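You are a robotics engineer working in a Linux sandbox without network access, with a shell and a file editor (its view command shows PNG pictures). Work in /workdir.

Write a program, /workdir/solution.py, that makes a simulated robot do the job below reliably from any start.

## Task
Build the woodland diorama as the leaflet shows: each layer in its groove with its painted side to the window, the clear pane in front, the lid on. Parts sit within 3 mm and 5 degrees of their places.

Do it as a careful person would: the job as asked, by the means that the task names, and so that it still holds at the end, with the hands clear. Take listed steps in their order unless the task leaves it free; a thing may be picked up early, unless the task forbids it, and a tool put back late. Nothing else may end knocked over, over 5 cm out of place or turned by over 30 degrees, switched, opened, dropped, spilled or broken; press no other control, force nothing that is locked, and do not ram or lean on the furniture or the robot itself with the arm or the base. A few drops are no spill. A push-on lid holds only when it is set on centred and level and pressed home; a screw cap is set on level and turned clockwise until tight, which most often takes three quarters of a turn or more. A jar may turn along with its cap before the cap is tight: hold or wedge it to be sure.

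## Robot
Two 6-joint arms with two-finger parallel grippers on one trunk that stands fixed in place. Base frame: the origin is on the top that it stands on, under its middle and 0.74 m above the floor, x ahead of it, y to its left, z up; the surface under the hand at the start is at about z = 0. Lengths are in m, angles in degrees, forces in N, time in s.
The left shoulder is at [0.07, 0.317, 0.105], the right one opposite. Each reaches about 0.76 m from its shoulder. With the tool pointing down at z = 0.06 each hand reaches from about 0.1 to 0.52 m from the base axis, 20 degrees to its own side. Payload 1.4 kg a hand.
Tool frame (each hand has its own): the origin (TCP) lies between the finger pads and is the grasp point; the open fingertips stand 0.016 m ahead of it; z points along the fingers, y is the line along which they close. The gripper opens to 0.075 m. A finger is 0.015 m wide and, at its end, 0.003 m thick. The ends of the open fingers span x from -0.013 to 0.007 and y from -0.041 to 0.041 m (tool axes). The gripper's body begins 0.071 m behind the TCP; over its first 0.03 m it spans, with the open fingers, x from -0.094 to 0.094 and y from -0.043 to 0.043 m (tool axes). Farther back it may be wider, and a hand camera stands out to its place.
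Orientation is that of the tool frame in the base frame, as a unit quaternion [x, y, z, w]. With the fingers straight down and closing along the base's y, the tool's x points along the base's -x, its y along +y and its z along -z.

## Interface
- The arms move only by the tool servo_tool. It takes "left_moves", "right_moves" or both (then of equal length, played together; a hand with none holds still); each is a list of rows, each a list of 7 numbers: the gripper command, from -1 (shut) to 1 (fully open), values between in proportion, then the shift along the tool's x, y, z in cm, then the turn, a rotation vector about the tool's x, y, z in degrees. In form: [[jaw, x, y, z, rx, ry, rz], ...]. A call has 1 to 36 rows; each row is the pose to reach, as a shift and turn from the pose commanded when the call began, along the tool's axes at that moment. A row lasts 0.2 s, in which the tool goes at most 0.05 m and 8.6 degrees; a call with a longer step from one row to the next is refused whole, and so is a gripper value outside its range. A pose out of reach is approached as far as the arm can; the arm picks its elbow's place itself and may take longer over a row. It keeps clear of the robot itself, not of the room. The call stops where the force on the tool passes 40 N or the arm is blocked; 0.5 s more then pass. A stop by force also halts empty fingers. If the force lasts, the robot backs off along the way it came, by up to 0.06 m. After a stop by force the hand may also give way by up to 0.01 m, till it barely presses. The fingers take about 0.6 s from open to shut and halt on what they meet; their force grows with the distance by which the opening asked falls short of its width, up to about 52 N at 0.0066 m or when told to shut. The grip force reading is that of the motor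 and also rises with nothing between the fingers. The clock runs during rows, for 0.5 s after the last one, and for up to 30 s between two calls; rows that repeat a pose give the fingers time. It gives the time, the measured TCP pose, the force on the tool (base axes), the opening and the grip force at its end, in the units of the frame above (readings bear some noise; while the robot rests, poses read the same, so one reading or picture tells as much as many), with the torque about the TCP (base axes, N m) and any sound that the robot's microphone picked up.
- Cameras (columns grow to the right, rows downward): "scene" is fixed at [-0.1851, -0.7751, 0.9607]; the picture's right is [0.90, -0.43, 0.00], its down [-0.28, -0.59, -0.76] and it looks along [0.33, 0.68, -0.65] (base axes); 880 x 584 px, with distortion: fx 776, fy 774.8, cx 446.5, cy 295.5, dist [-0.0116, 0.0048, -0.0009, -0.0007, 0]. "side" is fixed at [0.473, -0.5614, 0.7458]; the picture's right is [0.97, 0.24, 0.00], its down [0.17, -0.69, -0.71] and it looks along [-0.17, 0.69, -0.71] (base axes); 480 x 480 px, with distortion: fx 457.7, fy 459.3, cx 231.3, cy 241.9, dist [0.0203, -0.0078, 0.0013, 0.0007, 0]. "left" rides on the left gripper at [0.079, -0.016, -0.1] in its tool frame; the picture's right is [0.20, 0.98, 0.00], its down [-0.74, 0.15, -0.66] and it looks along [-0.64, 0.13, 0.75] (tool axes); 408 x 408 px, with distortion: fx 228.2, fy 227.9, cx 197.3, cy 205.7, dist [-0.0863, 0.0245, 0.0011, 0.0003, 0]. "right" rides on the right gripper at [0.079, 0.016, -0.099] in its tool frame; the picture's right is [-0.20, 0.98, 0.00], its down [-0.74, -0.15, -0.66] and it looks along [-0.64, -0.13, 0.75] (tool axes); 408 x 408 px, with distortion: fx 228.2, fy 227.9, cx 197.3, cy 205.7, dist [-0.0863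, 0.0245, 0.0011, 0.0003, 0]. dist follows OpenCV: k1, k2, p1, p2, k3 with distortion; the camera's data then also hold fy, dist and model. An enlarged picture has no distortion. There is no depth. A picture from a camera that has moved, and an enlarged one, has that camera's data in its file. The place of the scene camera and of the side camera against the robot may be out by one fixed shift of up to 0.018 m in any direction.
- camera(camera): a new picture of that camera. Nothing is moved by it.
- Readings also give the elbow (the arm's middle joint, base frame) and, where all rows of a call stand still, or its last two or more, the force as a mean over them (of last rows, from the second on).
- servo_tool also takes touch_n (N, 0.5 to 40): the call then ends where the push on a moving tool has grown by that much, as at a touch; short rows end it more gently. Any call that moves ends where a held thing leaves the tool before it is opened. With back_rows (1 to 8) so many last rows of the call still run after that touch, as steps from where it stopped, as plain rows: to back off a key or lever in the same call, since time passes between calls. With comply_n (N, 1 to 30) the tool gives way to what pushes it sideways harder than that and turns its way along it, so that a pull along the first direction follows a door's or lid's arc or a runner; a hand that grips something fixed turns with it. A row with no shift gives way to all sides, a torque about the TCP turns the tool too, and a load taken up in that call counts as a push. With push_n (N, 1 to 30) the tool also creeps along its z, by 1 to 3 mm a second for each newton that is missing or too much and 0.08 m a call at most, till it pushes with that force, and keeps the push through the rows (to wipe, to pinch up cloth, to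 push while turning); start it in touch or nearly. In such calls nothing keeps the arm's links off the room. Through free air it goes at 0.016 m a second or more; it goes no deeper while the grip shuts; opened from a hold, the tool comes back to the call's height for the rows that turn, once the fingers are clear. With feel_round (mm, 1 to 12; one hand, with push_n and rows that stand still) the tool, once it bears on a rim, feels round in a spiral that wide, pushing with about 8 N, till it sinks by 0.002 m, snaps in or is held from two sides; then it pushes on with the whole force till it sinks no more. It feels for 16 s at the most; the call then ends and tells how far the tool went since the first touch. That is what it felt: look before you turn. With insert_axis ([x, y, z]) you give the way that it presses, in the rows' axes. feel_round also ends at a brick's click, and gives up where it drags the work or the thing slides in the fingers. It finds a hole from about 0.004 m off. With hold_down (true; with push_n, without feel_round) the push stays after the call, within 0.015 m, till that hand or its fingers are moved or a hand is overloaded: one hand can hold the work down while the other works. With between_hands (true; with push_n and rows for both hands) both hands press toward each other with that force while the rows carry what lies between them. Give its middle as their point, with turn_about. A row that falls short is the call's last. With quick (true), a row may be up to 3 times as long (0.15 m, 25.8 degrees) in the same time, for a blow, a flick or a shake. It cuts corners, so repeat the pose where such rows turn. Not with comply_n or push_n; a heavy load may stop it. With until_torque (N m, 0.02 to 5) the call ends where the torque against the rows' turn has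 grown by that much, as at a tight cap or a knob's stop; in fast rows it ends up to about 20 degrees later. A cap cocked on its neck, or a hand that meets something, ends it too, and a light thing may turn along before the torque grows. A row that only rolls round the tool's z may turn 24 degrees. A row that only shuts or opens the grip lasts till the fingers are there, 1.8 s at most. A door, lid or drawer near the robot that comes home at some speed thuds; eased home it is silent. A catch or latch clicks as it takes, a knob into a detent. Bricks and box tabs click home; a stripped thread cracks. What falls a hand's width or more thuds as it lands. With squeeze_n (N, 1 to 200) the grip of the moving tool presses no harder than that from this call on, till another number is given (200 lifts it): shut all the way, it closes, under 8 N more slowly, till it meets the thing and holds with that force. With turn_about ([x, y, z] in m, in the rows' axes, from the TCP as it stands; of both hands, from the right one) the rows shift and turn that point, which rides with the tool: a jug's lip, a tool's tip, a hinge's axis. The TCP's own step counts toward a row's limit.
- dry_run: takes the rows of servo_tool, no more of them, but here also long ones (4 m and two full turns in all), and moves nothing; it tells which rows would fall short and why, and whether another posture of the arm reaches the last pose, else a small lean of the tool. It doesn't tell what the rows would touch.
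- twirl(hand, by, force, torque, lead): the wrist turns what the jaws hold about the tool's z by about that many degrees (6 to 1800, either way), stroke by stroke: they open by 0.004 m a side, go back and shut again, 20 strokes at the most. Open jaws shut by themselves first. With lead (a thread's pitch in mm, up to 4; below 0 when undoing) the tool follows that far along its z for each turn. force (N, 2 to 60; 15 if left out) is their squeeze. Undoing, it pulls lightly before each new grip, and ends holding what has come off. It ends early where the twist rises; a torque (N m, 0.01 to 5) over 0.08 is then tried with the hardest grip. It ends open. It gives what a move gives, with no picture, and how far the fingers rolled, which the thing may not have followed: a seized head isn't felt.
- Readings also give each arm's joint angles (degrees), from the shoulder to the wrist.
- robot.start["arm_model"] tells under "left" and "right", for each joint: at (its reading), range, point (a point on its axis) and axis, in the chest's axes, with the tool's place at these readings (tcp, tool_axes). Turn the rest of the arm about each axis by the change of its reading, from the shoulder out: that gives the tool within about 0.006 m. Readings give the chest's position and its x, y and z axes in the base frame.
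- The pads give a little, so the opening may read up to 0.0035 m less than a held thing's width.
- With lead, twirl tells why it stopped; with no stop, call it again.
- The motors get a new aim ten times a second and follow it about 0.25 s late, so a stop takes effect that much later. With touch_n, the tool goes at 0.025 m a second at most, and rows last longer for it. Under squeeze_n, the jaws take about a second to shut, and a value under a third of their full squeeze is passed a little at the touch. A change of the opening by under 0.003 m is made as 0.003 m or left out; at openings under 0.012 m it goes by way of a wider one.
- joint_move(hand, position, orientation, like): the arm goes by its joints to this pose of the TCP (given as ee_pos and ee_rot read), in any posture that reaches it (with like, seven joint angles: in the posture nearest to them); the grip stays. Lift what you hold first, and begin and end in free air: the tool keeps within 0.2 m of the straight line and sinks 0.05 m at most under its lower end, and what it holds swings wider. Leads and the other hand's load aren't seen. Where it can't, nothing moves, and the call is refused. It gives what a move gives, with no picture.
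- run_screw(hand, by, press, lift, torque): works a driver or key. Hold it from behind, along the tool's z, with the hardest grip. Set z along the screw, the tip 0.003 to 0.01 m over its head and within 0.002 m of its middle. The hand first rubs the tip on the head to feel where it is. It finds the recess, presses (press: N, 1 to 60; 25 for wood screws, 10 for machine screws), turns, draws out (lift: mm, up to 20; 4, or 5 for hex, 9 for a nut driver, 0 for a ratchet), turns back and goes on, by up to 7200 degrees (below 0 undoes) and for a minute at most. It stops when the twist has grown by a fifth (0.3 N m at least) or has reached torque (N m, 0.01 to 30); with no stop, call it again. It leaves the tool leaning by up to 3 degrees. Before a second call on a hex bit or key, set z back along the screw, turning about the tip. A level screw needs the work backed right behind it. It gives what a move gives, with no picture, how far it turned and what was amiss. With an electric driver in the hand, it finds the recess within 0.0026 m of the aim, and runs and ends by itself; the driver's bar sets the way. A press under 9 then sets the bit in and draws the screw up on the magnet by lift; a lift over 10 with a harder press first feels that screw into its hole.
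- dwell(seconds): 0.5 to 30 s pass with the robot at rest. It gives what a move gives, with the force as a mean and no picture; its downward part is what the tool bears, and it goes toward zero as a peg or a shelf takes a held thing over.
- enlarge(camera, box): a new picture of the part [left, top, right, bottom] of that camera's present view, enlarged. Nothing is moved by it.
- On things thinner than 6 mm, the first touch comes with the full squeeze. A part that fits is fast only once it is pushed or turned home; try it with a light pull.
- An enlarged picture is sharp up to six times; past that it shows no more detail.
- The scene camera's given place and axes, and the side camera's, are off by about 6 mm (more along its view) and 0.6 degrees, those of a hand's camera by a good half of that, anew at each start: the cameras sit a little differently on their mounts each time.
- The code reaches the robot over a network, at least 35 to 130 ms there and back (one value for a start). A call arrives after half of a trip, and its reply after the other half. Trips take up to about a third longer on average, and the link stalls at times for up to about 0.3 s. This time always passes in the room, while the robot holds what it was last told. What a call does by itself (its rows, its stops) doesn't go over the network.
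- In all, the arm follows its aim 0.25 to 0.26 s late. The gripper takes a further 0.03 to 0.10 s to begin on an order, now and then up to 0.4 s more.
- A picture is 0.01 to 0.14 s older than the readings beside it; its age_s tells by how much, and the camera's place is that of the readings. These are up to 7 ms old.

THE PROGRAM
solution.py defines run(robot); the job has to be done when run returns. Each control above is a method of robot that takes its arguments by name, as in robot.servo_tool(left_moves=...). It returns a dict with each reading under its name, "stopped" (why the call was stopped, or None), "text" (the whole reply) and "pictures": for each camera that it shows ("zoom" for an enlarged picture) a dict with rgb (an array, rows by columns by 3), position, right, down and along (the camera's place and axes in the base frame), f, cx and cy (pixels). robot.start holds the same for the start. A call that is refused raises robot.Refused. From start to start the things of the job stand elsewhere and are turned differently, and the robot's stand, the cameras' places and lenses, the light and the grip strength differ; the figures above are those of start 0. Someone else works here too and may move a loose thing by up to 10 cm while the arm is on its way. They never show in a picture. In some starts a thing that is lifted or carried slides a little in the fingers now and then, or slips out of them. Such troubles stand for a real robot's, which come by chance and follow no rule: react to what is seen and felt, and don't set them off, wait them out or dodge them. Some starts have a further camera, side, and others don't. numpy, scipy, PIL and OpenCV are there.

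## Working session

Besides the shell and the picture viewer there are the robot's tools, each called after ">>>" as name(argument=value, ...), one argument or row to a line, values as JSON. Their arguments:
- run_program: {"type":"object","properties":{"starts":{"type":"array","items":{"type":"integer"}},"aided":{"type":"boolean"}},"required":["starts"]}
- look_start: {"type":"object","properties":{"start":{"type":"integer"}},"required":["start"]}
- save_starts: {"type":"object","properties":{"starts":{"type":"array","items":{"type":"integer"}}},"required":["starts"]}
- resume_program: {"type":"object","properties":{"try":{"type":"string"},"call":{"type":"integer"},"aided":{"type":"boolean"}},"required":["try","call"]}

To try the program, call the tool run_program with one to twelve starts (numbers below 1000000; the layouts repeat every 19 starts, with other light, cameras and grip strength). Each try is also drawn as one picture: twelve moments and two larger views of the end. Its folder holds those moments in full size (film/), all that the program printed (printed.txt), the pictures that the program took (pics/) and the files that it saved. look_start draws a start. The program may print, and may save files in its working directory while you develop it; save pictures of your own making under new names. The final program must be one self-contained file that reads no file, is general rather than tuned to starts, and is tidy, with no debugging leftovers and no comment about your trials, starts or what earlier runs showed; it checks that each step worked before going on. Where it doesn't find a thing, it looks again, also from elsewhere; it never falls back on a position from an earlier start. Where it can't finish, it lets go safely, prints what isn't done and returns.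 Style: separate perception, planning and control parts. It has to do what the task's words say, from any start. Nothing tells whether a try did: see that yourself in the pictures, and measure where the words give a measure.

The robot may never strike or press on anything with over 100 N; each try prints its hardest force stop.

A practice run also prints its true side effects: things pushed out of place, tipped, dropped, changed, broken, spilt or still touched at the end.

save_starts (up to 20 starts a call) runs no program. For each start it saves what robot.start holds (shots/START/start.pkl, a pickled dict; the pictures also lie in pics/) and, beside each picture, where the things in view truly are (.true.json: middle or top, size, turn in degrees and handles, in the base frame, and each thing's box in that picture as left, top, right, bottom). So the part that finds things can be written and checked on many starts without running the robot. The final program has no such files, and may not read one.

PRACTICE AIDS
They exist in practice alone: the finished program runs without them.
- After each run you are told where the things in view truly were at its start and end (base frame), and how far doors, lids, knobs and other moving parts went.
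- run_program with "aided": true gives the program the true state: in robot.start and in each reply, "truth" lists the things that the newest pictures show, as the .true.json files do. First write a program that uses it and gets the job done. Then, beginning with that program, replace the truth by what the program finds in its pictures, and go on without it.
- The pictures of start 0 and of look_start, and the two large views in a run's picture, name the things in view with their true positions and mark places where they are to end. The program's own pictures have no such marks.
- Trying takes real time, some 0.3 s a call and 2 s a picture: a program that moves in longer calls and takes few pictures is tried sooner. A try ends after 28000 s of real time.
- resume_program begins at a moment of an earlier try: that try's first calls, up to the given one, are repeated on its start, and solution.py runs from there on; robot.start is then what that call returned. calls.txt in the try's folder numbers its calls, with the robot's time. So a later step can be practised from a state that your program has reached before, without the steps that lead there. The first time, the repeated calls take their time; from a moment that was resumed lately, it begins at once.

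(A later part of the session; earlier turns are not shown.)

```bash
cd /workdir && cat src/j_job.py
```

```text
# ======================================================================
# Control: the job, step by step
# ======================================================================

ATTEMPTS, MOST_STRAIN = 7, 0.011
NUDGED = spread((2, 2, 0), (0, 0, 1))


class Job:
    def __init__(self, robot):
        self.world = World(robot.start)
        self.eyes, self.arms = Eyes(robot, self.world), Arms(robot, self.world)
        self.done = []

    def outline(self, name, at=None):
        return apply(self.world.pose(name) if at is None else at, MODELS[name].bounds)

    def nearest_hand(self, name):
        return "left" if self.world.pose(name)[1, 3] > 0 else "right"

    def cameras(self, first):
        return [first, OTHER[first], *self.eyes.fixed]

    def survey(self):
        """Find everything. Seeing it from several postures also tells how the arms are bent."""
        world, eyes, arms = self.world, self.eyes, self.arms
        for camera in eyes.fixed:
            eyes.take_in(world.cameras[camera])
        for hand in HANDS:
            above = solve_joints(hand, shift(z=0.025) @ world.pose(hand))
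            arms.follow(hand, [above, raised(above[0])], BRISK)
        for camera in eyes.fixed:
            eyes.take_in(eyes.whole(camera))
        for y, hand in product((0.2, 0.45, 0.0), HANDS):
            if world.missing or "leaflet" not in world.things:
                patch = corners((0.2, 0.45), SIDE[hand] * y + np.array(both(0.1)), (0, 0.1))
                arms.travel(hand, viewpoint(world, hand, patch, lambda ways: 2 * ways[:, 2]))
                eyes.take_in(eyes.whole(hand))
        if world.missing:
            raise Trouble("not found: " + ", ".join(world.missing))
        glimpses = []
        for hand in HANDS:
            for name in sorted(["case", *SLOTS], key=lambda name: -SIDE[hand] * world.pose(name)[1, 3])[:2]:
                self.point_camera(hand, name)
                view = eyes.whole(hand)
                eyes.take_in(view, name)
                glimpses.append((view, copy.deepcopy(world)))
        for camera, name in product(eyes.fixed, SLOTS):
            if eyes.marks_in_view(camera, name) > 4 * FEWEST_MARKS:
                view = eyes.close_up(camera, [name] + world.riders(name))
                if eyes.measure(view, name):
                    glimpses.append((view, copy.deepcopy(world)))
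        eyes.name_layers(glimpses)

    def point_camera(self, hand, name, slant=0.8):
        world = self.world
        wanted = unit(UP - slant * world.pose(name)[:3, 1])
        points = np.concatenate([self.outline(part) for part in [name] + world.riders(name)])
        self.arms.travel(hand, viewpoint(world, hand, points, lambda ways: 3 * ways @ wanted))

    def views_of(self, name):
        """Pictures from the cameras as they stand, then from elsewhere."""
        world, eyes, near = self.world, self.eyes, self.nearest_hand(name)
        yield from map(eyes.whole, [*eyes.fixed, near, OTHER[near]])
        for slant, hand in product((0.8, 0.1), (near, OTHER[near])):
            if world.riders(hand):
                self.arms.travel(hand, raised(SIDE[hand] * 20))
            else:
                self.point_camera(hand, name, slant)
            yield from map(eyes.whole, [hand, *eyes.fixed])

    def locate(self, name):
        """Make sure where a thing stands, and search for it if it was moved."""
        self.world.doubt(name, NUDGED)
        if not self.eyes.look([name], self.cameras(self.nearest_hand(name)), fewest_marks=5 * FEWEST_MARKS)[0]:
            self.world.missing.add(name)
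            if not any(self.eyes.search(view, name) for view in self.views_of(name)):
                raise Trouble(f"the {name} is not to be found")

    def look_round(self, site, reach, earlier):
        """Glimpses of a place from directions that differ from each other and from those of earlier glimpses."""
        world, eyes, glimpses = self.world, self.eyes, []
        patch = np.r_[site + corners(*[(-reach, 0, reach)] * 2, [0]), site + corners(both(0.05), both(0.05), [0.07])]
        near = "left" if site[1] > 0 else "right"
        for step, hand in enumerate([near, OTHER[near] if abs(site[1]) < 0.3 else near]):
            used = unit([seen.camera_pose(view.camera)[:3, 3] - site for view, seen in earlier + glimpses
                         if view.camera in HANDS] + [-UP])
            self.arms.travel(hand, viewpoint(
                world, hand, patch, lambda ways: 6 * ways[:, 2].clip(None, 0.8) - 8 * (ways @ used.T).max(1).clip(0.7),
                distance=0.17 + 1.5 * reach))
            for camera in [hand, *eyes.fixed][:None if step else 1]:
                view = eyes.enlarged(camera, site + 1.3 * (patch - site))
                eyes.take_in(view)
                glimpses.append((view, copy.deepcopy(world)))
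        return glimpses

    def holder(self, name):
        parent = self.world.things[name].parent
        return parent if parent in HANDS else None

    def holds(self, hand, name):
        short = handling_of(name).width - self.arms.readings[hand + "_width"]
        return -0.003 < short < 0.0037 and self.arms.readings[hand + "_width"] > 0.0015

    def post_watcher(self, hand, name, tool, postures=()):
        """Put the other hand out of the way, where its camera will see the part go into the case."""
        world = self.world
        entry = world.pose("case") @ SEATS[name] @ shift(z=handling_of(name).seating[-3][0])
        points = np.r_[self.outline(name, entry), self.outline("case")[1::2]]
        track, front = seating_track(world, hand, name, tool), -entry[:3, 1]
        postures = [*postures, *(() if track is None else solve_joints(hand, track[[-1, 0, -3]]))]
        self.arms.travel(OTHER[hand], viewpoint(world, OTHER[hand], points,
                                                lambda ways: 3 * (ways @ front).clip(None, 0.65), postures))

    def close_on(self, hand, name):
        """Shut the fingers on a part, and make sure that it is between them."""
        world = self.world
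        before = world.relative(name, hand)
        self.arms.open_to(hand, 0.0)
        if not self.holds(hand, name):
            raise Trouble(f"the fingers missed the {name}")
        if name == "lid":
            knob = apply(before, (0, 0, KNOB_MIDDLE))
            world.put(name, hand, shift(y=-knob[1]) @ before, spread(2, 3))
        else:
            normal = before[:3, 1]
            flat = twist_to_pose(np.r_[0, 0, 0, np.cross(normal, (0, np.sign(normal[1]), 0))]) @ before
            world.put(name, hand, shift(y=-flat[1, 3]) @ flat, spread((2, 0.3, 2), (0.3, 1, 0.4)))

    def confirm(self, names, cameras, wanted=1):
        for name, seen in zip(names, self.eyes.look(names, cameras, wanted)):
            if not seen:
                raise Trouble(f"the {name} is not where it was expected")

    def pick(self, name):
        """Take a part from its stand. If that fails, the part is left there and the hand withdraws."""
        world, arms, handling = self.world, self.arms, handling_of(name)
        hand, tool = choose_grip(world, name)
        stand, free = world.things[name], len(handling.lifting) - 1
        group = [stand.parent, name] if stand.parent else [name]
        track = lifting_track(world, hand, name, tool)
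        self.post_watcher(hand, name, tool, solve_joints(hand, track[[0, -1]]))
        arms.open_to(hand, handling.wide)
        arms.travel(hand, solve_joints(hand, track[free]))
        world.doubt(group[0], NUDGED)
        self.confirm(group, self.cameras(hand))
        track = lifting_track(world, hand, name, tool)
        try:
            arms.glide(hand, track[free::-1], CAREFUL)
            self.confirm(group, self.cameras(hand))
            track = lifting_track(world, hand, name, tool)
            arms.settle(hand, track[0])
            self.close_on(hand, name)
            arms.glide(hand, track[1:4], GENTLE)
            if arms.strain(hand) > MOST_STRAIN:
                arms.glide(hand, track[2::-1], GENTLE)
                raise Trouble(f"the {name} sticks in its stand")
        except Trouble:
            arms.open_to(hand, handling.wide)
            if self.holder(name):
                world.put(name, *stand, IN_SLOT)
            arms.glide(hand, track[3:free + 1], CAREFUL)
            raise
        arms.glide(hand, track[4:], CAREFUL)

    def watch(self, name, cameras, beside=(), wanted=2):
        """Measure a held part, which may have slid in the fingers, and the things beside it."""
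        self.world.doubt_grip(name)
        self.confirm([*beside, name], cameras, wanted)

    def hand_over(self, name):
        """Pass a layer to the other hand, in the air between the arms."""
        world, arms, giver, wide = self.world, self.arms, self.holder(name), LAYER_HANDLING.wide
        taker = OTHER[giver]
        place, tool = plan_handover(world, giver, name)
        arms.open_to(taker, wide)
        arms.travel(taker, raised(SIDE[taker] * 10))
        arms.travel(giver, solve_joints(giver, place @ world.relative(giver, name)))
        arms.travel(taker, solve_joints(taker, place @ tool @ shift(z=-BACK_OFF)))
        self.watch(name, self.cameras(giver), wanted=3)
        try:
            arms.glide(taker, world.pose(name) @ tool @ shift(z=[-BACK_OFF, 0]), CAREFUL)
            self.watch(name, self.cameras(giver))
            arms.settle(taker, world.pose(name) @ tool)
            self.close_on(taker, name)
        finally:
            empty = OTHER[self.holder(name)]
            arms.open_to(empty, wide)
            arms.glide(empty, [world.pose(empty) @ shift(z=-BACK_OFF)], CAREFUL)
        arms.travel(giver, raised(SIDE[giver] * 10))

    def way_in(self, hand, name):
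        track = seating_track(self.world, hand, name, self.world.relative(hand, name))
        if track is None:
            raise Trouble(f"this grip does not take the {name} to its place")
        return track

    def off_seat(self, name):
        """How far the part's lower corners are from their places, in the case's axes."""
        feet = MODELS[name].feet
        return apply(self.world.relative(name, "case"), feet) - apply(SEATS[name], feet)

    def seat(self, name):
        """Lower a held part into its place under the cameras, and let go."""
        world, arms, hand, handling = self.world, self.arms, self.holder(name), handling_of(name)
        cameras = self.cameras(OTHER[hand])
        self.post_watcher(hand, name, world.relative(hand, name))
        arms.travel(hand, solve_joints(hand, self.way_in(hand, name)[-1]))
        self.post_watcher(hand, name, world.relative(hand, name))
        world.doubt("case", NUDGED)
        self.watch(name, cameras, ["case"])
        arms.glide(hand, self.way_in(hand, name)[:-4:-1], GENTLE)
        try:
            track = self.way_in(hand, name)
            self.watch(name, cameras, ["case"])
            track = self.way_in(hand, name)
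            arms.settle(hand, track[-3], apply(world.relative(name, hand), MODELS[name].feet))
            arms.glide(hand, track[-4:-6:-1], GENTLE)
            self.watch(name, cameras, ["case"])
            if (np.abs(self.off_seat(name)) > (0.004, 0.003, handling.seating[-4][0] - 0.003)).any():
                raise Trouble(f"the {name} caught on the rim")
            track = self.way_in(hand, name)
        except Trouble:
            arms.glide(hand, track[-3:], CAREFUL)
            raise
        arms.glide(hand, track[-6::-1], GENTLE)
        arms.open_to(hand, handling.narrow)
        world.put(name, "case", SEATS[name], spread((0.7, 0.5, 5), (0.5, 1, 0.3)))
        arms.glide(hand, track[1:3], CAREFUL)

    def check_seated(self, name):
        watcher = max(HANDS, key=lambda hand: self.eyes.marks_in_view(hand, name))
        self.confirm(["case", name], self.cameras(watcher), 2)
        if self.off_seat(name)[:, 2].max() > 0.0028:
            raise Trouble(f"the {name} is not home")
        self.world.put(name, "case", SEATS[name], SEATED)

    def take_stock(self, name):
        """After some trouble, find out anew where things are."""
        hand = self.holder(name)
        if hand and not self.holds(hand, name):
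            raise SystemError("dropped")
        for thing in self.world.riders(None):
            if thing == "case" or thing == self.world.things[name].parent:
                self.locate(thing)

    def install(self, name):
        world = self.world
        if world.things[name].parent not in ("case", *HANDS):
            self.pick(name)
        for _ in range(2):
            hand = self.holder(name)
            if hand and name in LAYERS and seating_track(world, hand, name, world.relative(hand, name)) is None:
                self.hand_over(name)
        if self.holder(name):
            self.seat(name)
        self.check_seated(name)

    def build(self):
        self.survey()
        for name in SEATS:
            for attempt in range(ATTEMPTS):
                try:
                    if attempt:
                        self.take_stock(name)
                    self.install(name)
                    self.done.append(name)
                    break
                except Trouble as trouble:
                    print(f"Setback: {trouble}.")
            else:
                raise Trouble(f"the {name} could not be put in place")
        for hand in HANDS:
            self.arms.travel(hand, raised(SIDE[hand] * 10))


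def run(robot):
    Job(robot).build()
```

```bash
cd /workdir && cat src/h_plan.py
```

```text
# ======================================================================
# Planning: keeping clear, and paths
# ======================================================================

PATH_CLEARANCE, TRACK_CLEARANCE = 0.022, 0.001


def raised(swivel):
    """A posture high above everything."""
    return np.array([swivel, -10.0, 85, 70, 0, 0])


def ball_gaps(some, others):
    """The least gap between two sets of balls, or stacks of such sets."""
    a, b = some[..., :3], np.swapaxes(others[..., :3], -1, -2)
    squares = np.square(a).sum(-1)[..., None] + np.square(b).sum(-2)[..., None, :] - 2 * a @ b
    return (np.sqrt(squares.clip(0)) - some[..., 3:] - others[..., None, :, 3]).min((-1, -2))


@lru_cache(maxsize=None)
def part_balls(name):
    """Balls that fill the main block of a part."""
    middle, half = MODELS[name].blocks[0]
    radius = half.min()
    grid = corners(*(np.linspace(radius - size, size - radius, int(np.ceil((size - radius) / 0.009)) + 1)
                     for size in half))
    return move_balls(middle, np.c_[grid, np.full(len(grid), radius)])


def room_blocks(world):
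    """The table, walls just beyond all that is known to be in the room, and the space where missing things may stand."""
    points = np.concatenate([[(0.5, 0, 0), *ARM_FOOT.values()]] + [
        apply(world.pose(name), MODELS[name].bounds) for name in world.riders(None)])
    sides = np.concatenate([points[:, 1:2] + both(0.14)] + [
        view.pose[1:2, 3:] + both(0.11 * (name in HANDS)) for name, view in world.cameras.items()])
    far, left, right = points[:, 0].max(), sides.max(), sides.min()
    blocks = [block(both(2), both(2), (-1, 0)), block((far, 2), both(2), both(2)),
              block(both(2), (left, 2), both(2)), block(both(2), (-2, right), both(2))]
    if world.missing:
        blocks.append(block((0.2, 2), both(2), (0, POST_TOP)))
    if world.missing & set(SEATS):
        middle, half = block(both(0.1), both(0.11), (0, POST_TOP + 0.07))
        blocks.append((world.pose("case") @ middle, half))
    return blocks


class Space:
    """The room that one arm has, with its fingers at some opening."""

    def __init__(self, world, hand, opening, without=(), partner=None):
        """Things, or the other hand, named in without do not count; partner stands in for the other arm."""
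        self.world, self.hand, self.gripper = world, hand, gripper_balls(hand, opening)
        held = world.riders(hand)
        self.load = np.concatenate([np.zeros((0, 4))] + [
            move_balls(world.relative(name, hand), part_balls(name)) for name in held if name not in without])
        blocks = room_blocks(world) + [(world.pose(name) @ middle, half) for name in world.things
                                       if name not in without and name not in held
                                       for middle, half in MODELS[name].blocks]
        into = inverse(np.array([middle for middle, _ in blocks]))
        self.turns = into[:, :3, :3].transpose(1, 0, 2).reshape(-1, 3).astype(np.float32)
        self.shifts = into[:, :3, 3].T.reshape(-1, 1).astype(np.float32)
        self.halves = np.array([half for _, half in blocks]).T.reshape(-1, 1).astype(np.float32)
        if partner is None:
            other = OTHER[hand]
            partner = move_balls(pose(ARM_FOOT[other]), FOOT_BALLS) if other in without else world.robot_balls(other)
        self.balls = np.concatenate([POLE_BALLS, partner])

    def block_gaps(self, balls):
        centres = balls[..., :3].reshape(-1, 3).T.astype(np.float32)
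        beyond = (np.abs(self.turns @ centres + self.shifts) - self.halves).clip(0)
        squares = np.square(beyond).reshape(3, -1, centres.shape[1]).sum(0).min(0)
        return (np.sqrt(squares).reshape(balls.shape[:-1]) - balls[..., 3]).min(-1)

    def clearance(self, joints):
        carried = np.concatenate([self.gripper, self.load])
        upper, fore, tool = arm_balls(self.hand, joints, carried)
        moving = np.concatenate([upper[..., len(FOOT_BALLS) + 1:, :], fore, tool], -2)
        outer = tool[..., np.linalg.norm(carried[:, :3] - WRIST_IN_TOOL, axis=1) > 0.125, :]
        own = np.minimum(ball_gaps(tool, upper) + 0.005, ball_gaps(outer, fore) + 0.02)
        return np.min([self.block_gaps(moving), ball_gaps(moving, self.balls), own], 0)

    def margin(self, joints):
        return joint_margin(joints - self.world.bend(self.hand, joints))

    def path(self, start, goal):
        """Postures to go through by straight moves of the joints. Near a tight end, less room will do."""
        ends = np.array([start, goal])
        end_clearance, end_margin = self.clearance(ends), self.margin(ends).min()

        def free(a, b):
            joints = np.linspace(a, b, int(np.abs((b - a) * [1, 1, 1, 0.6, 0.5, 0.3]).sum() / 2) + 2)
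            for part in joints[1::4], np.delete(joints, np.s_[1::4], 0):
                from_ends = np.linalg.norm(part[:, None] - ends, axis=2)
                needed = (end_clearance - 0.002 + room * from_ends / 50).min(1).clip(None, room)
                if self.margin(part).min() < min(2, end_margin - 0.5) or (self.clearance(part) < needed).any():
                    return False
            return True

        for room in PATH_CLEARANCE, PATH_CLEARANCE / 2:
            for share, back in product((0, 0.3, 0.6, 1), (0, 8, 16)):
                a, b = (end + share * (raised(end[0]) - end) - back * np.eye(6)[1] for end in ends)
                if free(start, a) and free(b, goal) and free(a, b):
                    return shortened([start, a, b, goal], free)
            path = grow_trees(start, goal, free)
            if path:
                return shortened(path, free)
        raise Trouble(f"the {self.hand} arm has no free path")


def grow_trees(start, goal, free):
    """Join two postures by growing a random tree of paths from each."""
    trees = [[start]], [[goal]]
    known = np.array([start, goal, raised(start[0])])

    def nearest(tree, target):
        return tree[np.linalg.norm([branch[-1] for branch in tree] - target, axis=1).argmin()]

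    for attempt in range(2000):
        room = 20 + attempt / 25
        target = RANDOM.uniform(np.maximum(known.min(0) - room, JOINT_LOW), np.minimum(known.max(0) + room, JOINT_HIGH))
        branch = nearest(trees[attempt % 2], target)
        new = branch[-1] + unit(target - branch[-1]) * RANDOM.choice((4, 10, 20, 40))
        if free(branch[-1], new):
            trees[attempt % 2].append(branch + [new])
            facing = nearest(trees[1 - attempt % 2], new)
            if free(new, facing[-1]):
                path = branch + [new] + facing[::-1]
                return path[::-1] if attempt % 2 else path
    return None


def shortened(path, free):
    kept, index = [path[0]], 0
    while index < len(path) - 1:
        index = next((k for k in range(len(path) - 1, index + 1, -1) if free(path[index], path[k])), index + 1)
        kept.append(path[index])
    return kept


# ======================================================================
# Planning: grips, the tracks along which parts are lifted and set in,
# and passing a layer from hand to hand
# ======================================================================

# tools: poses of the tool on the part.
Grips = namedtuple("Grips", "tools costs")
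# wide, narrow: openings for taking and letting go. lifting, seating: heights above the stand or the
# seat, with the lean that is possible there; at the last three the part is free.
Handling = namedtuple("Handling", "grips width wide narrow lifting seating releases")
BACK_OFF, HANDOVER_COST, BARRED = 0.045, 7.0, 1e6


def layer_grips():
    """Pinches near an edge, with the tool tilted in the layer's plane."""
    depth, found = 0.012, []
    edges = [(shift(z=LAYER_HEIGHT), (0, 0.025, 0.048), range(-45, 66, 5)),
             (turn("y", 180), (0, 0.04), range(-45, 46, 15))]
    edges += [(shift(side * LAYER_HALF, 0, 0.087) @ turn("y", side * 90), (0,), range(-60, 61, 10)) for side in both(1)]
    for edge, offsets, tilts in edges:
        for offset, flip, tilt in product(sorted({way * size for size in offsets for way in both(1)}), (0, 180), tilts):
            tool = edge @ shift(offset, 0, -depth) @ turn("z", flip) @ turn("y", 180 + tilt) @ shift(z=-PINCH)
            found.append((tool, 30 * abs(offset) + (tilt / 50) ** 2))
    return Grips(*map(np.array, zip(*found)))


def lid_grips():
    """Pinches on the knob that keep the gripper off the rest of the lid."""
    yaws, tilts = np.array(list(product(range(0, 360, 15), range(-60, 61, 5)))).T
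    tools = shift(z=KNOB_MIDDLE) @ turn("z", yaws) @ turn("y", 180 + tilts) @ shift(z=-PINCH)
    balls = move_balls(tools, gripper_balls("left", 2 * KNOB_RADIUS))
    clear = (balls[..., 2] - balls[..., 3]).min(1) > LID_HEIGHT + 0.004
    return Grips(tools[clear], (tilts[clear] / 30) ** 2)


LAYER_HANDLING = Handling(
    layer_grips(), 2 * LAYER_FACE, wide=0.036, narrow=0.013, releases=(0.002, 0.007, 0.013, 0.02),
    lifting=[(0, 0), (0.016, 0), (0.022, 3), (0.029, 9), (0.039, 15), (0.05, 18)],
    seating=[(0.04, 1), (0.06, 2.5), (0.071, 5.5), (0.08, 9), (0.088, 12), (0.102, 18), (0.115, 24)])
LID_HANDLING = Handling(
    lid_grips(), 2 * KNOB_RADIUS, wide=0.06, narrow=0.05, releases=(-0.002,),
    lifting=[(0, 0), (0.01, 0), (0.018, 0), (0.025, 2), (0.035, 5), (0.05, 10)],
    seating=[(0.008, 0), (0.016, 0), (0.024, 0), (0.031, 1), (0.04, 3), (0.05, 6)])


def handling_of(name):
    return LID_HANDLING if name == "lid" else LAYER_HANDLING


def rising_tracks(hand, name, base, profile):
    """Ways for a part to rise from a pose, each with a cost.

    The wrist cannot point straight down far above the table, so the part may lean: about its
    length as far as the profile (heights and angles) lets it, and higher up about the wrist's axis.
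    """
    heights, angles = np.array(profile, float).T
    across = unit(np.cross(base[:3, 3] - ARM_FOOT[hand], UP))
    along = base[:3, 0] * np.sign(base[:3, 0] @ across)
    filling = part_balls(name)[:, :3] @ base[:3, :3].T
    ways = [(share, share * angles[:, None] * along) for share in (0, 0.33, 0.66, 1)]
    ways += [(share, share * (angles[:, None] - 12).clip(0) * across) for share in (0.5, 1.1)]
    for share, turns in ways:
        leans = pose(rotation=Rotation.from_rotvec(turns, degrees=True).as_matrix())
        dip = filling[:, 2].min() - apply(leans, filling)[..., 2].min(1)
        yield pose(base[:3, 3] + (heights + dip)[:, None] * UP) @ leans @ pose(rotation=base[:3, :3]), 2 * share


def track_costs(space, track, tools, least_margin):
    """For each grip, how awkward it is to take a part along a track."""
    joints = solve_joints(space.hand, track[None] @ tools[:, None])
    margin, clearance = space.margin(joints).min(1), np.full(len(tools), -1.0)
    for index in np.nonzero(margin > least_margin)[0]:
        clearance[index] = space.clearance(joints[index, [0, 1, -3, -1]]).min()
    costs = (8 - margin).clip(0) / 2.5 + (0.005 - clearance).clip(0) * 800
    return np.where(clearance > TRACK_CLEARANCE, costs, BARRED)


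def best_tracks(space, name, options, tools, least_margin):
    """For each grip, the cheapest of some tracks and its cost."""
    costs, tracks = np.full(len(tools), BARRED), [None] * len(tools)
    for track, extra in sorted(options, key=lambda option: option[1]):
        hopeful = np.nonzero(costs > extra + 0.3)[0]
        if len(hopeful) and space.block_gaps(move_balls(track[-3:], part_balls(name))).min() > 0.002:
            for index, cost in zip(hopeful, extra + track_costs(space, track, tools[hopeful], least_margin)):
                if cost < costs[index]:
                    costs[index], tracks[index] = cost, track
    return costs, tracks


def lifting_tracks(world, hand, name, tools, least_margin=2.5):
    """Tracks that lift a part above its neighbours or, failing that, just out of its stand."""
    handling, base = handling_of(name), world.pose(name)
    space = Space(world, hand, handling.wide, (name, OTHER[hand]))
    crowded = any(gap(base, world.pose(other))[0] < 0.1 for other in LAYERS if other != name and other in world.things)
    options = [(track, cost + 3 * crowded) for track, cost in rising_tracks(hand, name, base, handling.lifting)]
    if crowded:
        options += rising_tracks(hand, name, base, handling.lifting + [(0.075, 20), (0.1, 25), (0.122, 30)])
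    return best_tracks(space, name, options, tools, least_margin)


def seating_tracks(world, hand, name, tools, least_margin=2.5):
    """Tracks from where a part is let go, at or a little above its seat, to the air above the case."""
    handling, seat = handling_of(name), world.pose("case") @ SEATS[name]
    space = Space(world, hand, handling.narrow, (name, OTHER[hand]))
    options = [(track, 1.5 * cost + 150 * release) for release in handling.releases
               for track, cost in rising_tracks(hand, name, seat, [(release, 0)] + handling.seating)]
    return best_tracks(space, name, options, tools, least_margin)


def lifting_track(world, hand, name, tool):
    """The tool's poses for lifting a part with a chosen grip."""
    track = lifting_tracks(world, hand, name, tool[None], -1)[1][0]
    if track is None:
        raise Trouble(f"the {name} is out of reach")
    return track @ tool


def seating_track(world, hand, name, tool):
    """The tool's poses for seating a part with a chosen grip, from the last to the first, or None."""
    track = seating_tracks(world, hand, name, tool[None], 0.5)[1][0]
    return None if track is None else track @ tool


@lru_cache(maxsize=None)
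def meeting_places():
    """Poses for a layer between the arms, and each hand's joint margin there with each grip."""
    count = 1200
    x, y, z, yaw, lean, swing = RANDOM.uniform((0.2, -0.15, 0.2, -140, -10, -70), (0.45, 0.15, 0.42, -40, 110, 70),
                                               (count, 6)).T
    places = on_table(x, y, yaw, z) @ turn("x", lean) @ turn("y", swing) @ shift(z=-LAYER_HEIGHT / 2)
    return places, {hand: np.array([joint_margin(solve_joints(hand, places @ tool))
                                    for tool in LAYER_HANDLING.grips.tools]) for hand in HANDS}


def gripper_shadows(tools):
    """The cells of a layer's plane that the gripper sweeps, with some room, on its way to each grip."""
    cell, size = 0.005, 150
    shadows = np.zeros((len(tools), size, size), np.uint8)
    balls = np.unique(np.r_[gripper_balls("left", 0.0), [(*WRIST_IN_TOOL, 0.06)]] * [1, 0, 1, 1], axis=0)
    for shadow, tool in zip(shadows, tools):
        for x, _, z, radius in move_balls(tool @ shift(z=[0, -BACK_OFF / 2, -BACK_OFF]), balls).reshape(-1, 4) / cell:
            cv2.circle(shadow, (round(x + size / 2), round(z + size / 2)), round(radius + 1.6), 1, -1)
    return shadows.reshape(len(tools), -1).astype(np.float32)


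@lru_cache(maxsize=None)
def grip_shadows():
    return gripper_shadows(LAYER_HANDLING.grips.tools)


@lru_cache(maxsize=None)
def passing_costs(giver):
    """The cost of passing a layer from each grip of one hand to each grip of the other."""
    margins = meeting_places()[1]
    shared = (margins[giver] > 12).astype(np.float32) @ (margins[OTHER[giver]] > 12).T
    apart = grip_shadows() @ grip_shadows().T == 0
    return np.where(apart & (shared >= 8), HANDOVER_COST + 20 / (shared + 1), BARRED)


def finishing_costs(seating, handovers):
    """For each hand and grip, the cost of seating a layer with at most so many handovers."""
    costs = seating
    for _ in range(handovers):
        costs = {hand: np.minimum(seating[hand],
                                  (passing_costs(hand) + LAYER_HANDLING.grips.costs + costs[OTHER[hand]]).min(1))
                 for hand in HANDS}
    return costs


def choose_grip(world, name):
    """The hand that should pick a part up, and the tool's pose on the part."""
    grips = handling_of(name).grips
    lifting = {hand: lifting_tracks(world, hand, name, grips.tools)[0] + grips.costs for hand in HANDS}
    seating = {hand: seating_tracks(world, hand, name, grips.tools)[0] for hand in HANDS}
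    costs = np.array([lifting[hand] + seating[hand] for hand in HANDS])
    if name in LAYERS and costs.min() > HANDOVER_COST:
        finishing = finishing_costs(seating, 2)
        costs = np.array([lifting[hand] + finishing[hand] for hand in HANDS])
    if costs.min() >= BARRED:
        raise Trouble(f"no grip takes the {name} to its place")
    hand, index = np.unravel_index(costs.argmin(), costs.shape)
    return HANDS[hand], grips.tools[index]


def plan_handover(world, giver, name):
    """Where the giver should hold a layer out, and the other hand's grip on it."""
    taker, grips, handling = OTHER[giver], LAYER_HANDLING.grips, LAYER_HANDLING
    holding = world.relative(giver, name)
    seating = {hand: seating_tracks(world, hand, name, grips.tools)[0] for hand in HANDS}
    costs = finishing_costs(seating, 1)[taker] + grips.costs
    costs += grip_shadows() @ gripper_shadows([holding])[0] / 4
    places, margins = meeting_places()
    giving = solve_joints(giver, places @ holding)
    giver_space = Space(world, giver, handling.wide, [taker])
    for index in np.argsort(costs)[:20]:
        ease = np.minimum(margins[taker][index], joint_margin(giving)).clip(None, 20)
        ease = np.where(ease > 8, ease + 10 * places[:, 2, 2], -BARRED)
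        for place in np.argsort(-ease)[:12]:
            if costs[index] >= BARRED or ease[place] <= -BARRED:
                break
            taking = solve_joints(taker, places[place] @ grips.tools[index] @ shift(z=[0, -BACK_OFF]))
            leaving = solve_joints(giver, places[place] @ holding @ shift(z=[0, -BACK_OFF]))
            partner = np.concatenate(arm_balls(giver, giving[place], giver_space.gripper))
            taker_space = Space(world, taker, handling.wide, [name], partner)
            if (min(joint_margin(taking).min(), joint_margin(leaving).min()) > 6
                    and giver_space.clearance(leaving).min() > 0.03 and taker_space.clearance(taking).min() > 0.01):
                return places[place], grips.tools[index]
    raise Trouble(f"the {name} cannot be passed to the other hand")


# ======================================================================
# Planning: where a hand's camera should look from
# ======================================================================

def skeleton(hand, joints):
    """A few points along an arm."""
    shoulder, elbow, pitch, _, tool = arm_frames(hand, joints)
    return np.concatenate([apply(shoulder, [(0, 0, 0.16), (0, 0, UPPER_ARM)]), apply(elbow, [(0.12, 0, FOREARM_RISE)]),
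                           apply(pitch, [(0, 0, 0), (WRIST_LINK, 0, 0.05)]), apply(tool, [(0, 0, -0.1), (0, 0, -0.02)])], -2)


def looking_postures(world, hand, target, count=60000):
    """Easy postures, most of which have a point in the part of the camera's picture that the fingers leave free."""
    low, high = (-110, -70, 40, -10, -70, -110), (110, 45, 165, 82, 70, 110)
    aside = RANDOM.normal((-14, 0), 13, (count, 2))
    cameras = (pose(target, Rotation.random(count, RANDOM).as_matrix()) @ shift(z=-RANDOM.uniform(0.2, 0.6, count))
               @ turn("x", aside[:, 0]) @ turn("y", aside[:, 1]))
    joints = np.r_[solve_joints(hand, cameras[cameras[:, 2, 3] > 0.15] @ inverse(world.mount(hand))),
                   RANDOM.uniform(low, high, (count // 10, 6))]
    easy = (joint_margin(joints) > 6) & (joints > low).all(1) & (joints < high).all(1)
    return joints[easy][tool_pose(hand, joints[easy])[:, 2, 3] > 0.14]


def viewpoint(world, hand, points, liking, partner_postures=(), distance=0.3):
    """A posture from which a hand's camera sees some points.

    liking rates the directions from the points to the camera. The other arm is about to go
    through partner_postures, and will be in the last of them while the camera looks.
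    """
    other, view = OTHER[hand], world.cameras[hand]
    joints = np.r_[[world.joints(hand)], looking_postures(world, hand, points.mean(0))]
    cameras = tool_pose(hand, joints) @ world.mount(hand)
    pixels = view.pixels((points - cameras[:, None, :3, 3]) @ cameras[:, :3, :3])
    shown = view.holds(pixels, 15) & (pixels[..., 1] < 0.7 * view.size[1])
    away = cameras[:, :3, 3] - points.mean(0)
    stops = np.array([world.joints(other), *partner_postures])
    passing = np.concatenate([stops] + [np.linspace(a, b, 6) for a, b in zip(stops, stops[1:])])
    room = cKDTree(skeleton(other, passing).reshape(-1, 3)).query(skeleton(hand, joints))[0].min(1)
    merit = (liking(unit(away)) - 4 * np.abs(np.linalg.norm(away, axis=1) - distance) - 60 * (0.19 - room).clip(0)
             - np.linalg.norm(joints - joints[0], axis=1) / 400)
    merit[0] += 0.3
    partner = np.concatenate(arm_balls(other, stops, gripper_balls(other, 0.03)[::2]), -2)
    space = Space(world, hand, FULL_OPENING, partner=partner.reshape(-1, 4))
    best, best_merit = None, -np.inf
    for index in np.argsort(-merit - 4 * shown.mean(1)):
        if merit[index] + 4 * shown[index].mean() <= best_merit:
            break
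        eye = cameras[index, :3, 3]
        balls = np.concatenate([partner[-1], POLE_BALLS, *arm_balls(hand, joints[index], space.gripper)])
        total = merit[index] + 4 * (shown[index] & ~behind_balls(points - eye, balls - (*eye, 0))).mean()
        if total > best_merit and space.clearance(joints[index]) > (0.032 if index else PATH_CLEARANCE):
            best, best_merit = joints[index], total
    if best is None:
        raise Trouble(f"the {hand} hand has nowhere to look from")
    return best
```

```bash
cd /workdir && cat src/h_rescue.py src/i_arms.py src/g_eyes.py
```

```text
# ======================================================================
# Planning: picking up a layer that has fallen
# ======================================================================

# ways: the tool's poses on the part, from afar to the grip. held: its pose there once the part hangs in the fingers.
Holds = namedtuple("Holds", "ways held opening costs")
# press: how far the fingertips are pushed into what lies below. lift: the shift that frees the part.
Rescue = namedtuple("Rescue", "cost hand way held opening press lift")
GRAZING = 0.003


def rim_frames(count):
    """Random frames on a layer's outline: x along it, z outward, y out of either face."""
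    quarter, half = RANDOM.integers(4, size=count), np.array([LAYER_HALF, LAYER_HEIGHT / 2])
    along = RANDOM.uniform(-1, 1, count) * (half[quarter % 2] - 0.008)
    return (shift(z=LAYER_HEIGHT / 2) @ turn("y", 90 * quarter) @ shift(along, 0, half[1 - quarter % 2])
            @ turn("z", RANDOM.choice((0, 180), count)))


def rim_holds(opening=0.02, count=120000):
    """Pinches on the faces. Where the gap under the rim is small, the tool is pitched and one finger scoops."""
    tilt, pitch = RANDOM.normal(0, 22, count).clip(-60, 60), RANDOM.uniform(-25, 62, count).clip(0)
    overlap, under = 0.004 * 6 ** RANDOM.random(count), RANDOM.uniform(-0.006, 0.009, count).clip(0.003 * (pitch < 25))
    rims, inward = rim_frames(count) @ turn("y", 180), turn("y", tilt)
    depth = shift(z=overlap - FINGERTIP) @ turn("z", RANDOM.choice((0, 180), count))
    tools = shift(y=-LAYER_FACE - under) @ turn("x", pitch) @ inward @ shift(y=opening / 2) @ depth
    before = pose(-(overlap + 0.005)[:, None] * inward[:, :3, 2]) @ tools
    ways = np.stack([before @ shift(z=-BACK_OFF), before @ shift(z=-0.007), before, tools], 1, dtype=np.float32)
    lever = np.linalg.norm(rims[:, :3, 3] - LAYER_HEIGHT / 2 * UP, axis=1)
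    costs = (tilt / 40) ** 2 * (1 + pitch / 20) + pitch / 15 + 0.03 / overlap - 200 * under + 20 * lever
    return Holds(np.float32(rims[:, None]) @ ways, rims @ inward @ depth, opening, costs)


@lru_cache(maxsize=None)
def room_map(name):
    """How far each mm of a layer's plane, from 0.1 m before its origin on, is from its material."""
    steps, eye = np.arange(-100, 150) / 1000, np.array([0, -100.0, 0])
    free = np.isinf(MODELS[name].first_hit(eye, corners(steps, [0], steps) - eye)[0]).reshape(len(steps), -1)
    return cv2.distanceTransform(np.uint8(free), cv2.DIST_L2, 5) / 1000


def room_at(name, points):
    cells = np.int32(1000 * points + 100.5).clip(0, len(room_map(name)) - 1)
    return room_map(name)[cells[..., 0], cells[..., 2]]


def bar_holds(name, opening, count=12000):
    """Pinches across a bar of the frame, with one finger in the window."""
    rims, steps = rim_frames(count), np.arange(1, 50) / 1000
    width = steps[(room_at(name, apply(rims, -steps[:, None] * UP)) > 0).argmax(1)]
    fitting = np.abs(opening - width - 0.019) < 0.007
    rims, width, count = rims[fitting], width[fitting], fitting.sum()
    tilt, pitch = RANDOM.normal(0, (22, 7), (count, 2)).clip(-45, 45).T
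    through, fingers = RANDOM.uniform(-0.006, 0.008, count).clip(0), finger_balls(opening)
    tools = turn("x", 90) @ turn("z", RANDOM.choice((0, 180), count)) @ turn("x", pitch) @ turn("y", tilt)
    tips = move_balls(tools @ shift(z=-FINGERTIP), fingers[fingers[:, 2] > PINCH])
    rise = (tips[..., 3] - tips[..., 1]).max(1) - LAYER_FACE - through
    tools = rims @ shift(0, rise, -width / 2) @ tools @ shift(z=-FINGERTIP)
    balls = move_balls(tools, fingers)
    room = np.hypot(room_at(name, balls[..., :3]), (np.abs(balls[..., 1]) - LAYER_FACE).clip(0)) - balls[..., 3]
    free = room.min(1) > 0.0015
    costs = 4 + (tilt / 30) ** 2 + (pitch / 6) ** 2 - 300 * through + 600 * (0.004 - room.min(1)).clip(0)
    return Holds(tools[free, None] @ shift(z=[-BACK_OFF, -0.018, -0.008, 0]), tools[free], opening, costs[free])


def reachable_holds(space, placed, holds, count=12):
    """The cheapest holds that an arm can get to, each with its cost. The fingertips may graze what is below."""
    joints = solve_joints(space.hand, placed @ holds.ways[:, -1])
    order = np.nonzero(joint_margin(joints) > 0)[0]
    costs = holds.costs[order] + (12 - space.margin(joints[order])).clip(0) / 4
    tips, found = space.gripper[space.gripper[:, 2] > PINCH][::2], []
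    for batch in np.array_split(np.argsort(costs), len(order) // 150 + 1) if len(order) else ():
        ways = shift(z=[0, 0, GRAZING, GRAZING]) @ placed @ holds.ways[order[batch]]
        joints = solve_joints(space.hand, ways)
        clearance = np.where(space.margin(joints).min(1) > 3, space.block_gaps(move_balls(ways[:, -1], tips)), -1)
        for step in -1, 0, 2, 1:
            hopeful = clearance > GRAZING - 0.001
            if hopeful.any():
                clearance[hopeful] = np.minimum(clearance[hopeful], space.clearance(joints[hopeful, step]))
        found += [(order[index], costs[index]) for index in batch[clearance > GRAZING - 0.001]]
        if len(found) >= count:
            break
    return found[:count]


def best_lift(space, name, tool, held):
    """The shift that frees a part best from a pose of the tool, and its cost."""
    normal = (tool @ inverse(held))[:3, 1]
    slants = np.r_[np.outer((0, -0.15, 0.15, -0.5, 0.5), normal), np.c_[circle(0.5)[::2], np.zeros(6)]]
    lifts = np.concatenate([length * unit(UP + slants) for length in (0.03, 0.06, 0.09, 0.13)])
    tools = pose(lifts[:, None] * np.array([[0.2], [0.6], [1]])) @ tool
    joints = solve_joints(space.hand, tools)
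    easy = space.margin(joints).min(1) > 2
    if not easy.any():
        return UP, BARRED
    gaps = space.block_gaps(move_balls(tools[easy] @ inverse(held), part_balls(name)))
    costs = ((gaps < 0) @ (0.5, 1, 10) + 150 * (0.02 - gaps[:, -1]).clip(0) + 12 * (1 - unit(lifts[easy])[:, 2])
             + BARRED * (space.clearance(joints[easy]).min(1) < 0.002))
    return lifts[easy][costs.argmin()], costs.min()


def plan_rescue(world, name):
    """The best way for either hand to pick up a layer, wherever it lies or leans."""
    placed, options = world.pose(name), []
    for holds, hand in product([rim_holds(), bar_holds(name, 0.028), bar_holds(name, 0.042)], HANDS):
        space = Space(world, hand, holds.opening, (name, OTHER[hand]))
        for index, cost in reachable_holds(space, placed, holds):
            tool = placed @ holds.ways[index, -1]
            lift, lift_cost = best_lift(space, name, tool, holds.held[index])
            press = GRAZING * (space.block_gaps(move_balls(shift(z=-0.0015) @ tool, space.gripper)) < 0)
            options.append(Rescue(cost + lift_cost, hand, holds.ways[index], holds.held[index], holds.opening, press, lift))
    best = min(options, key=lambda option: option.cost, default=None)
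    if best is None or best.cost >= BARRED:
        raise Trouble(f"the fingers cannot get at the {name}")
    return best


# ======================================================================
# Control: moving the arms so that their true poses are the wanted ones
# ======================================================================

# How far a joint trails its command while it moves, and at most while it sticks.
JOINT_FRICTION = np.array([0.05, 0.18, 0.1, 0.38, 0.42, 0.5])
JOINT_STICTION = np.array([0.3, 0.5, 0.6, 0.8, 0.8, 0.8])
BRISK, CAREFUL, GENTLE = (0.04, 7.0), (0.015, 4.0), (0.005, 1.5)


class Stopped(Trouble):
    """The robot ended a move early."""


class Arms:
    def __init__(self, robot, world):
        self.robot, self.world, self.readings = robot, world, robot.start
        self.jaw = dict.fromkeys(HANDS, 1.0)
        self.aim_at_readings()

    def aim_at_readings(self):
        """At the start and after a stop, both arms are commanded to where they are."""
        self.aim = {hand: read_pose(self.readings, hand) for hand in HANDS}
        self.trim = {hand: np.zeros(6) for hand in HANDS}

    def send(self, hand, aims, **options):
        """Command a row for each of some poses."""
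        for first in range(0, len(aims), 36):
            batch = np.array(aims[first:first + 36])
            twists = pose_to_twist(inverse(self.aim[hand]) @ batch)
            rows = np.c_[np.full(len(batch), self.jaw[hand]), 100 * twists[:, :3], np.degrees(twists[:, 3:])]
            try:
                self.readings = self.robot.servo_tool(**{hand + "_moves": rows.tolist()}, **options)
            except self.robot.Refused as refusal:
                raise Trouble(f"a move of the {hand} arm was refused: {refusal}") from None
            self.world.note_readings(self.readings)
            self.aim[hand] = batch[-1]
            if self.readings["stopped"]:
                self.aim_at_readings()
                raise Stopped(f"the {hand} arm was stopped: {self.readings['stopped']}")

    def strain(self, hand):
        """How far something holds the soft arm off its command."""
        return gap(self.aim[hand], read_pose(self.readings, hand))[0]

    def follow(self, hand, path, pace, **options):
        """Go through true postures; pace is the longest shift and turn of a row."""
        path = np.array([self.world.motors[hand], *self.world.motors_for(hand, np.array(path))])
        dense = np.concatenate([np.linspace(a, b, 30, endpoint=False) for a, b in zip(path, path[1:])] + [path[-1:]])
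        tools = tool_pose(hand, dense)
        effort = np.r_[0, np.cumsum(np.max(np.transpose(gap(tools[:-1], tools[1:])) / pace, 1) + 1e-6)]
        ease = np.minimum.reduce([np.full(len(effort), 1.0), 0.35 + effort / 2, 0.25 + (effort[-1] - effort) / 2])
        clock = np.r_[0, np.cumsum(np.diff(effort) / ease[1:])]
        ticks = np.linspace(0, clock[-1], int(clock[-1]) + 2)
        motors = np.array([np.interp(ticks, clock, joint) for joint in dense.T]).T
        lead = JOINT_FRICTION * np.tanh(np.diff(motors, axis=0) / 0.04)
        aims = list(tool_pose(hand, (motors[1:] + lead + self.trim[hand]).clip(JOINT_LOW, JOINT_HIGH)))
        bridge = int(max(np.divide(gap(self.aim[hand], aims[0]), BRISK))) + 1
        lead_in = [blend(self.aim[hand], aims[0], k / bridge) for k in range(1, bridge)]
        self.send(hand, lead_in + aims + aims[-1:] * 2, **options)

    def travel(self, hand, joints):
        """Go to a posture by a path that keeps clear of everything."""
        self.trim[hand] = np.zeros(6)
        if not np.allclose(joints, self.world.joints(hand)):
            space = Space(self.world, hand, self.world.opening[hand])
            self.follow(hand, space.path(self.world.joints(hand), joints)[1:], BRISK)

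    def glide(self, hand, tools, pace, **options):
        """Take the tool through some poses in straight lines."""
        tools = [self.world.pose(hand), *tools]
        steps = [blend(a, b, share) for a, b in zip(tools, tools[1:]) for share in (0.25, 0.5, 0.75, 1)]
        self.follow(hand, solve_joints(hand, np.array(steps)), pace, **options)

    def settle(self, hand, tool, points=((0, 0, 0),)):
        """Work against friction and load until some points, in the tool's frame, are in place. Gives their miss."""
        wanted = self.world.motors_for(hand, solve_joints(hand, tool))
        for gain in 0.8, 0.6, 0.5, 0.5, 0:
            miss = np.linalg.norm(apply(tool, points) - apply(self.world.pose(hand), points), axis=1).max()
            lag = solve_joints(hand, self.aim[hand]) - self.world.motors[hand]
            self.trim[hand] = lag - lag.clip(-JOINT_STICTION, JOINT_STICTION)
            if miss < 0.0023 - 0.0015 * gain or not gain:
                return miss
            motors = self.world.motors[hand] + lag + (gain * (wanted - self.world.motors[hand])).clip(-2, 2)
            self.send(hand, [tool_pose(hand, motors.clip(JOINT_LOW, JOINT_HIGH))] * 3)

    def open_to(self, hand, opening):
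        self.jaw[hand], self.trim[hand] = 2 * opening / FULL_OPENING - 1, np.zeros(6)
        self.send(hand, [self.aim[hand]] * 2)


# ======================================================================
# Perception: taking pictures and learning from them
# ======================================================================

GOOD_FIT, FEWEST_MARKS = 0.52, 25
STANDING = ("case", "rack", "board", "leaflet")


class Eyes:
    def __init__(self, robot, world):
        self.robot, self.world = robot, world
        self.fixed = [camera for camera in world.cameras if camera not in HANDS]
        for camera in self.fixed:
            world.cameras[camera] = View(camera, robot.start["pictures"][camera], self.colour_cast(camera))

    def colour_cast(self, camera):
        """The tint that a fixed camera gives to the robot's white arms."""
        view = self.world.cameras[camera]
        links = np.concatenate([self.world.robot_balls(hand) for hand in HANDS])
        pixels = view.pixels(apply(inverse(view.pose), links[links[:, 3] > 0.04, :3]))
        colours = sample(cv2.blur(view.smooth, (5, 5)), pixels[view.holds(pixels)])
        white = colours[(colours.max(1) < 250) & (colours.min(1) > np.maximum(110, 0.8 * colours.max(1)))]
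        return np.median(white / white.mean(1, keepdims=True), 0) if len(white) > 2 else 1.0

    def whole(self, camera):
        return View(camera, self.robot.camera(camera=camera)["pictures"][camera], self.world.cameras[camera].cast)

    def close_up(self, camera, names):
        return self.enlarged(camera, np.concatenate([apply(self.world.pose(name), MODELS[name].points) for name in names]))

    def enlarged(self, camera, points):
        view = self.world.cameras[camera]
        pixels = view.pixels(apply(inverse(self.world.camera_pose(camera)), points))
        pixels = pixels[view.holds(pixels)] if view.holds(pixels).any() else np.array([(0, 0), view.size])
        low, high = pixels.min(0) - 14, pixels.max(0) + 14
        half = view.size / 2 * np.clip(((high - low) / view.size).max(), 1 / 5, 1)
        middle = np.clip((low + high) / 2, half, view.size - half)
        reply = self.robot.enlarge(camera=camera, box=np.r_[middle - half, middle + half].round().astype(int).tolist())
        return View(camera, reply["pictures"]["zoom"], view.cast)

    def marks_in_view(self, camera, name):
        sight = self.world.sight(self.world.cameras[camera], name)
        return 2 * len(sight.borders(self.world.in_camera(camera, name)(), every=2)[0])

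    def measure(self, view, name, fewest_marks=FEWEST_MARKS):
        """Learn from a view. True if the thing shows where expected, False if not, None if it is hidden."""
        fit = self.world.fit(view, name)
        if fit.count < fewest_marks:
            return None
        if fit.score > GOOD_FIT:
            self.world.learn(self.world.in_camera(view.camera, name), fit)
        return bool(fit.score > GOOD_FIT)

    def look(self, names, cameras, wanted=1, fewest_marks=FEWEST_MARKS):
        """Look with one camera after another until each thing was seen often enough.

        Gives for each thing whether it is where expected, or None if no camera could tell.
        """
        verdicts = {name: [] for name in names}
        for camera in cameras:
            lacking = [name for name in names if sum(verdicts[name]) < wanted]
            if any(self.marks_in_view(camera, name) >= fewest_marks for name in lacking):
                view = self.close_up(camera, names)
                for name in names:
                    verdict = self.measure(view, name, fewest_marks)
                    verdicts[name] += [] if verdict is None else [verdict]
        return [any(found) if found else None for found in verdicts.values()]

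    def search(self, view, name):
        """Search a whole picture for a thing that stands on the table, with what rides on it."""
        trial = copy.deepcopy(self.world)
        if name not in trial.things:
            trial.put(name, None, np.eye(4), ON_TABLE)
            for slot in UNKNOWN_LAYERS:
                if slot[0] == name:
                    trial.put(slot, name, UNKNOWN_LAYERS[slot], IN_SLOT)
            if name == "board":
                trial.put("lid", name, LID_ON_BOARD, ON_TABLE / 3)
        best, best_merit = None, 0.0
        yaws = np.arange(-110, -69, YAW_STEP) if name == "leaflet" else np.arange(0, 360, YAW_STEP)
        for place in likely_places(trial.sight(view, name), trial.camera_pose(view.camera), yaws):
            trial.put(name, None, place, ON_TABLE)
            fit = trial.fit(view, name)
            if fit.count > 5 * FEWEST_MARKS and fit.score > GOOD_FIT + 0.12 * (name == "leaflet"):
                faces_robot = place[0, 1] > 0
                merit = fit.score + 0.1 * faces_robot + np.r_[trial.sight(view, name).colour_match(fit.pose), 0].mean()
                if merit > max(best_merit, 1.2):
                    best, best_merit = (place, fit), merit
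        if best:
            trial.put(name, None, best[0], ON_TABLE)
            trial.learn(trial.in_camera(view.camera, name), best[1])
            trial.missing.discard(name)
            vars(self.world).update(vars(trial))
        return best is not None

    def take_in(self, view, first=None):
        """Measure the standing things that are known, and search the view for the others."""
        known = sorted(set(STANDING) & set(self.world.things), key=lambda name: (name != first, STANDING.index(name)))
        moved = [name for name in known if self.measure(view, name, 2 * FEWEST_MARKS) is False and name != "leaflet"]
        for name in STANDING:
            if name in moved or name not in known:
                self.search(view, name)

    def glimpse(self, view):
        """A glimpse is a view with the world as it was believed to be then."""
        return view, copy.deepcopy(self.world)

    def name_layers(self, glimpses):
        """Tell by their paint which layer stands in which slot, and which way round."""
        slots, names = list(UNKNOWN_LAYERS), list(LAYERS)
        evidence = np.zeros((len(slots), len(names), 2)) + (0.1, 0)
        for (view, world), (row, slot) in product(glimpses, enumerate(slots)):
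            sight, in_camera = world.sight(view, slot), world.in_camera(view.camera, slot)()
            for (column, name), way in product(enumerate(names), (0, 1)):
                sight.members = [(MODELS[name], turn("z", 180 * way))]
                match = sight.colour_match(in_camera)
                evidence[row, column, way] += (match - 0.3).sum() / (len(match) + 30)
        for row, column in zip(*linear_sum_assignment(evidence.max(2), maximize=True)):
            stand, rest = self.world.things.pop(slots[row])
            way = evidence[row, column].argmax() * (LAYERS[names[column]] != COPPER)
            self.world.put(names[column], stand, rest @ turn("z", 180 * way), IN_SLOT)


def find_part(name, glimpses, prior):
    """The pose of a part that suits some glimpses best, and its score."""
    model = FALLEN_MODELS[name]
    probes = probes_of(model, glimpses[0][0])
    return likeliest_pose(model, [Clues(world.sight(view, "case"), world.camera_pose(view.camera), world.bodies(name), probes)
                                  for view, world in glimpses], prior)
```

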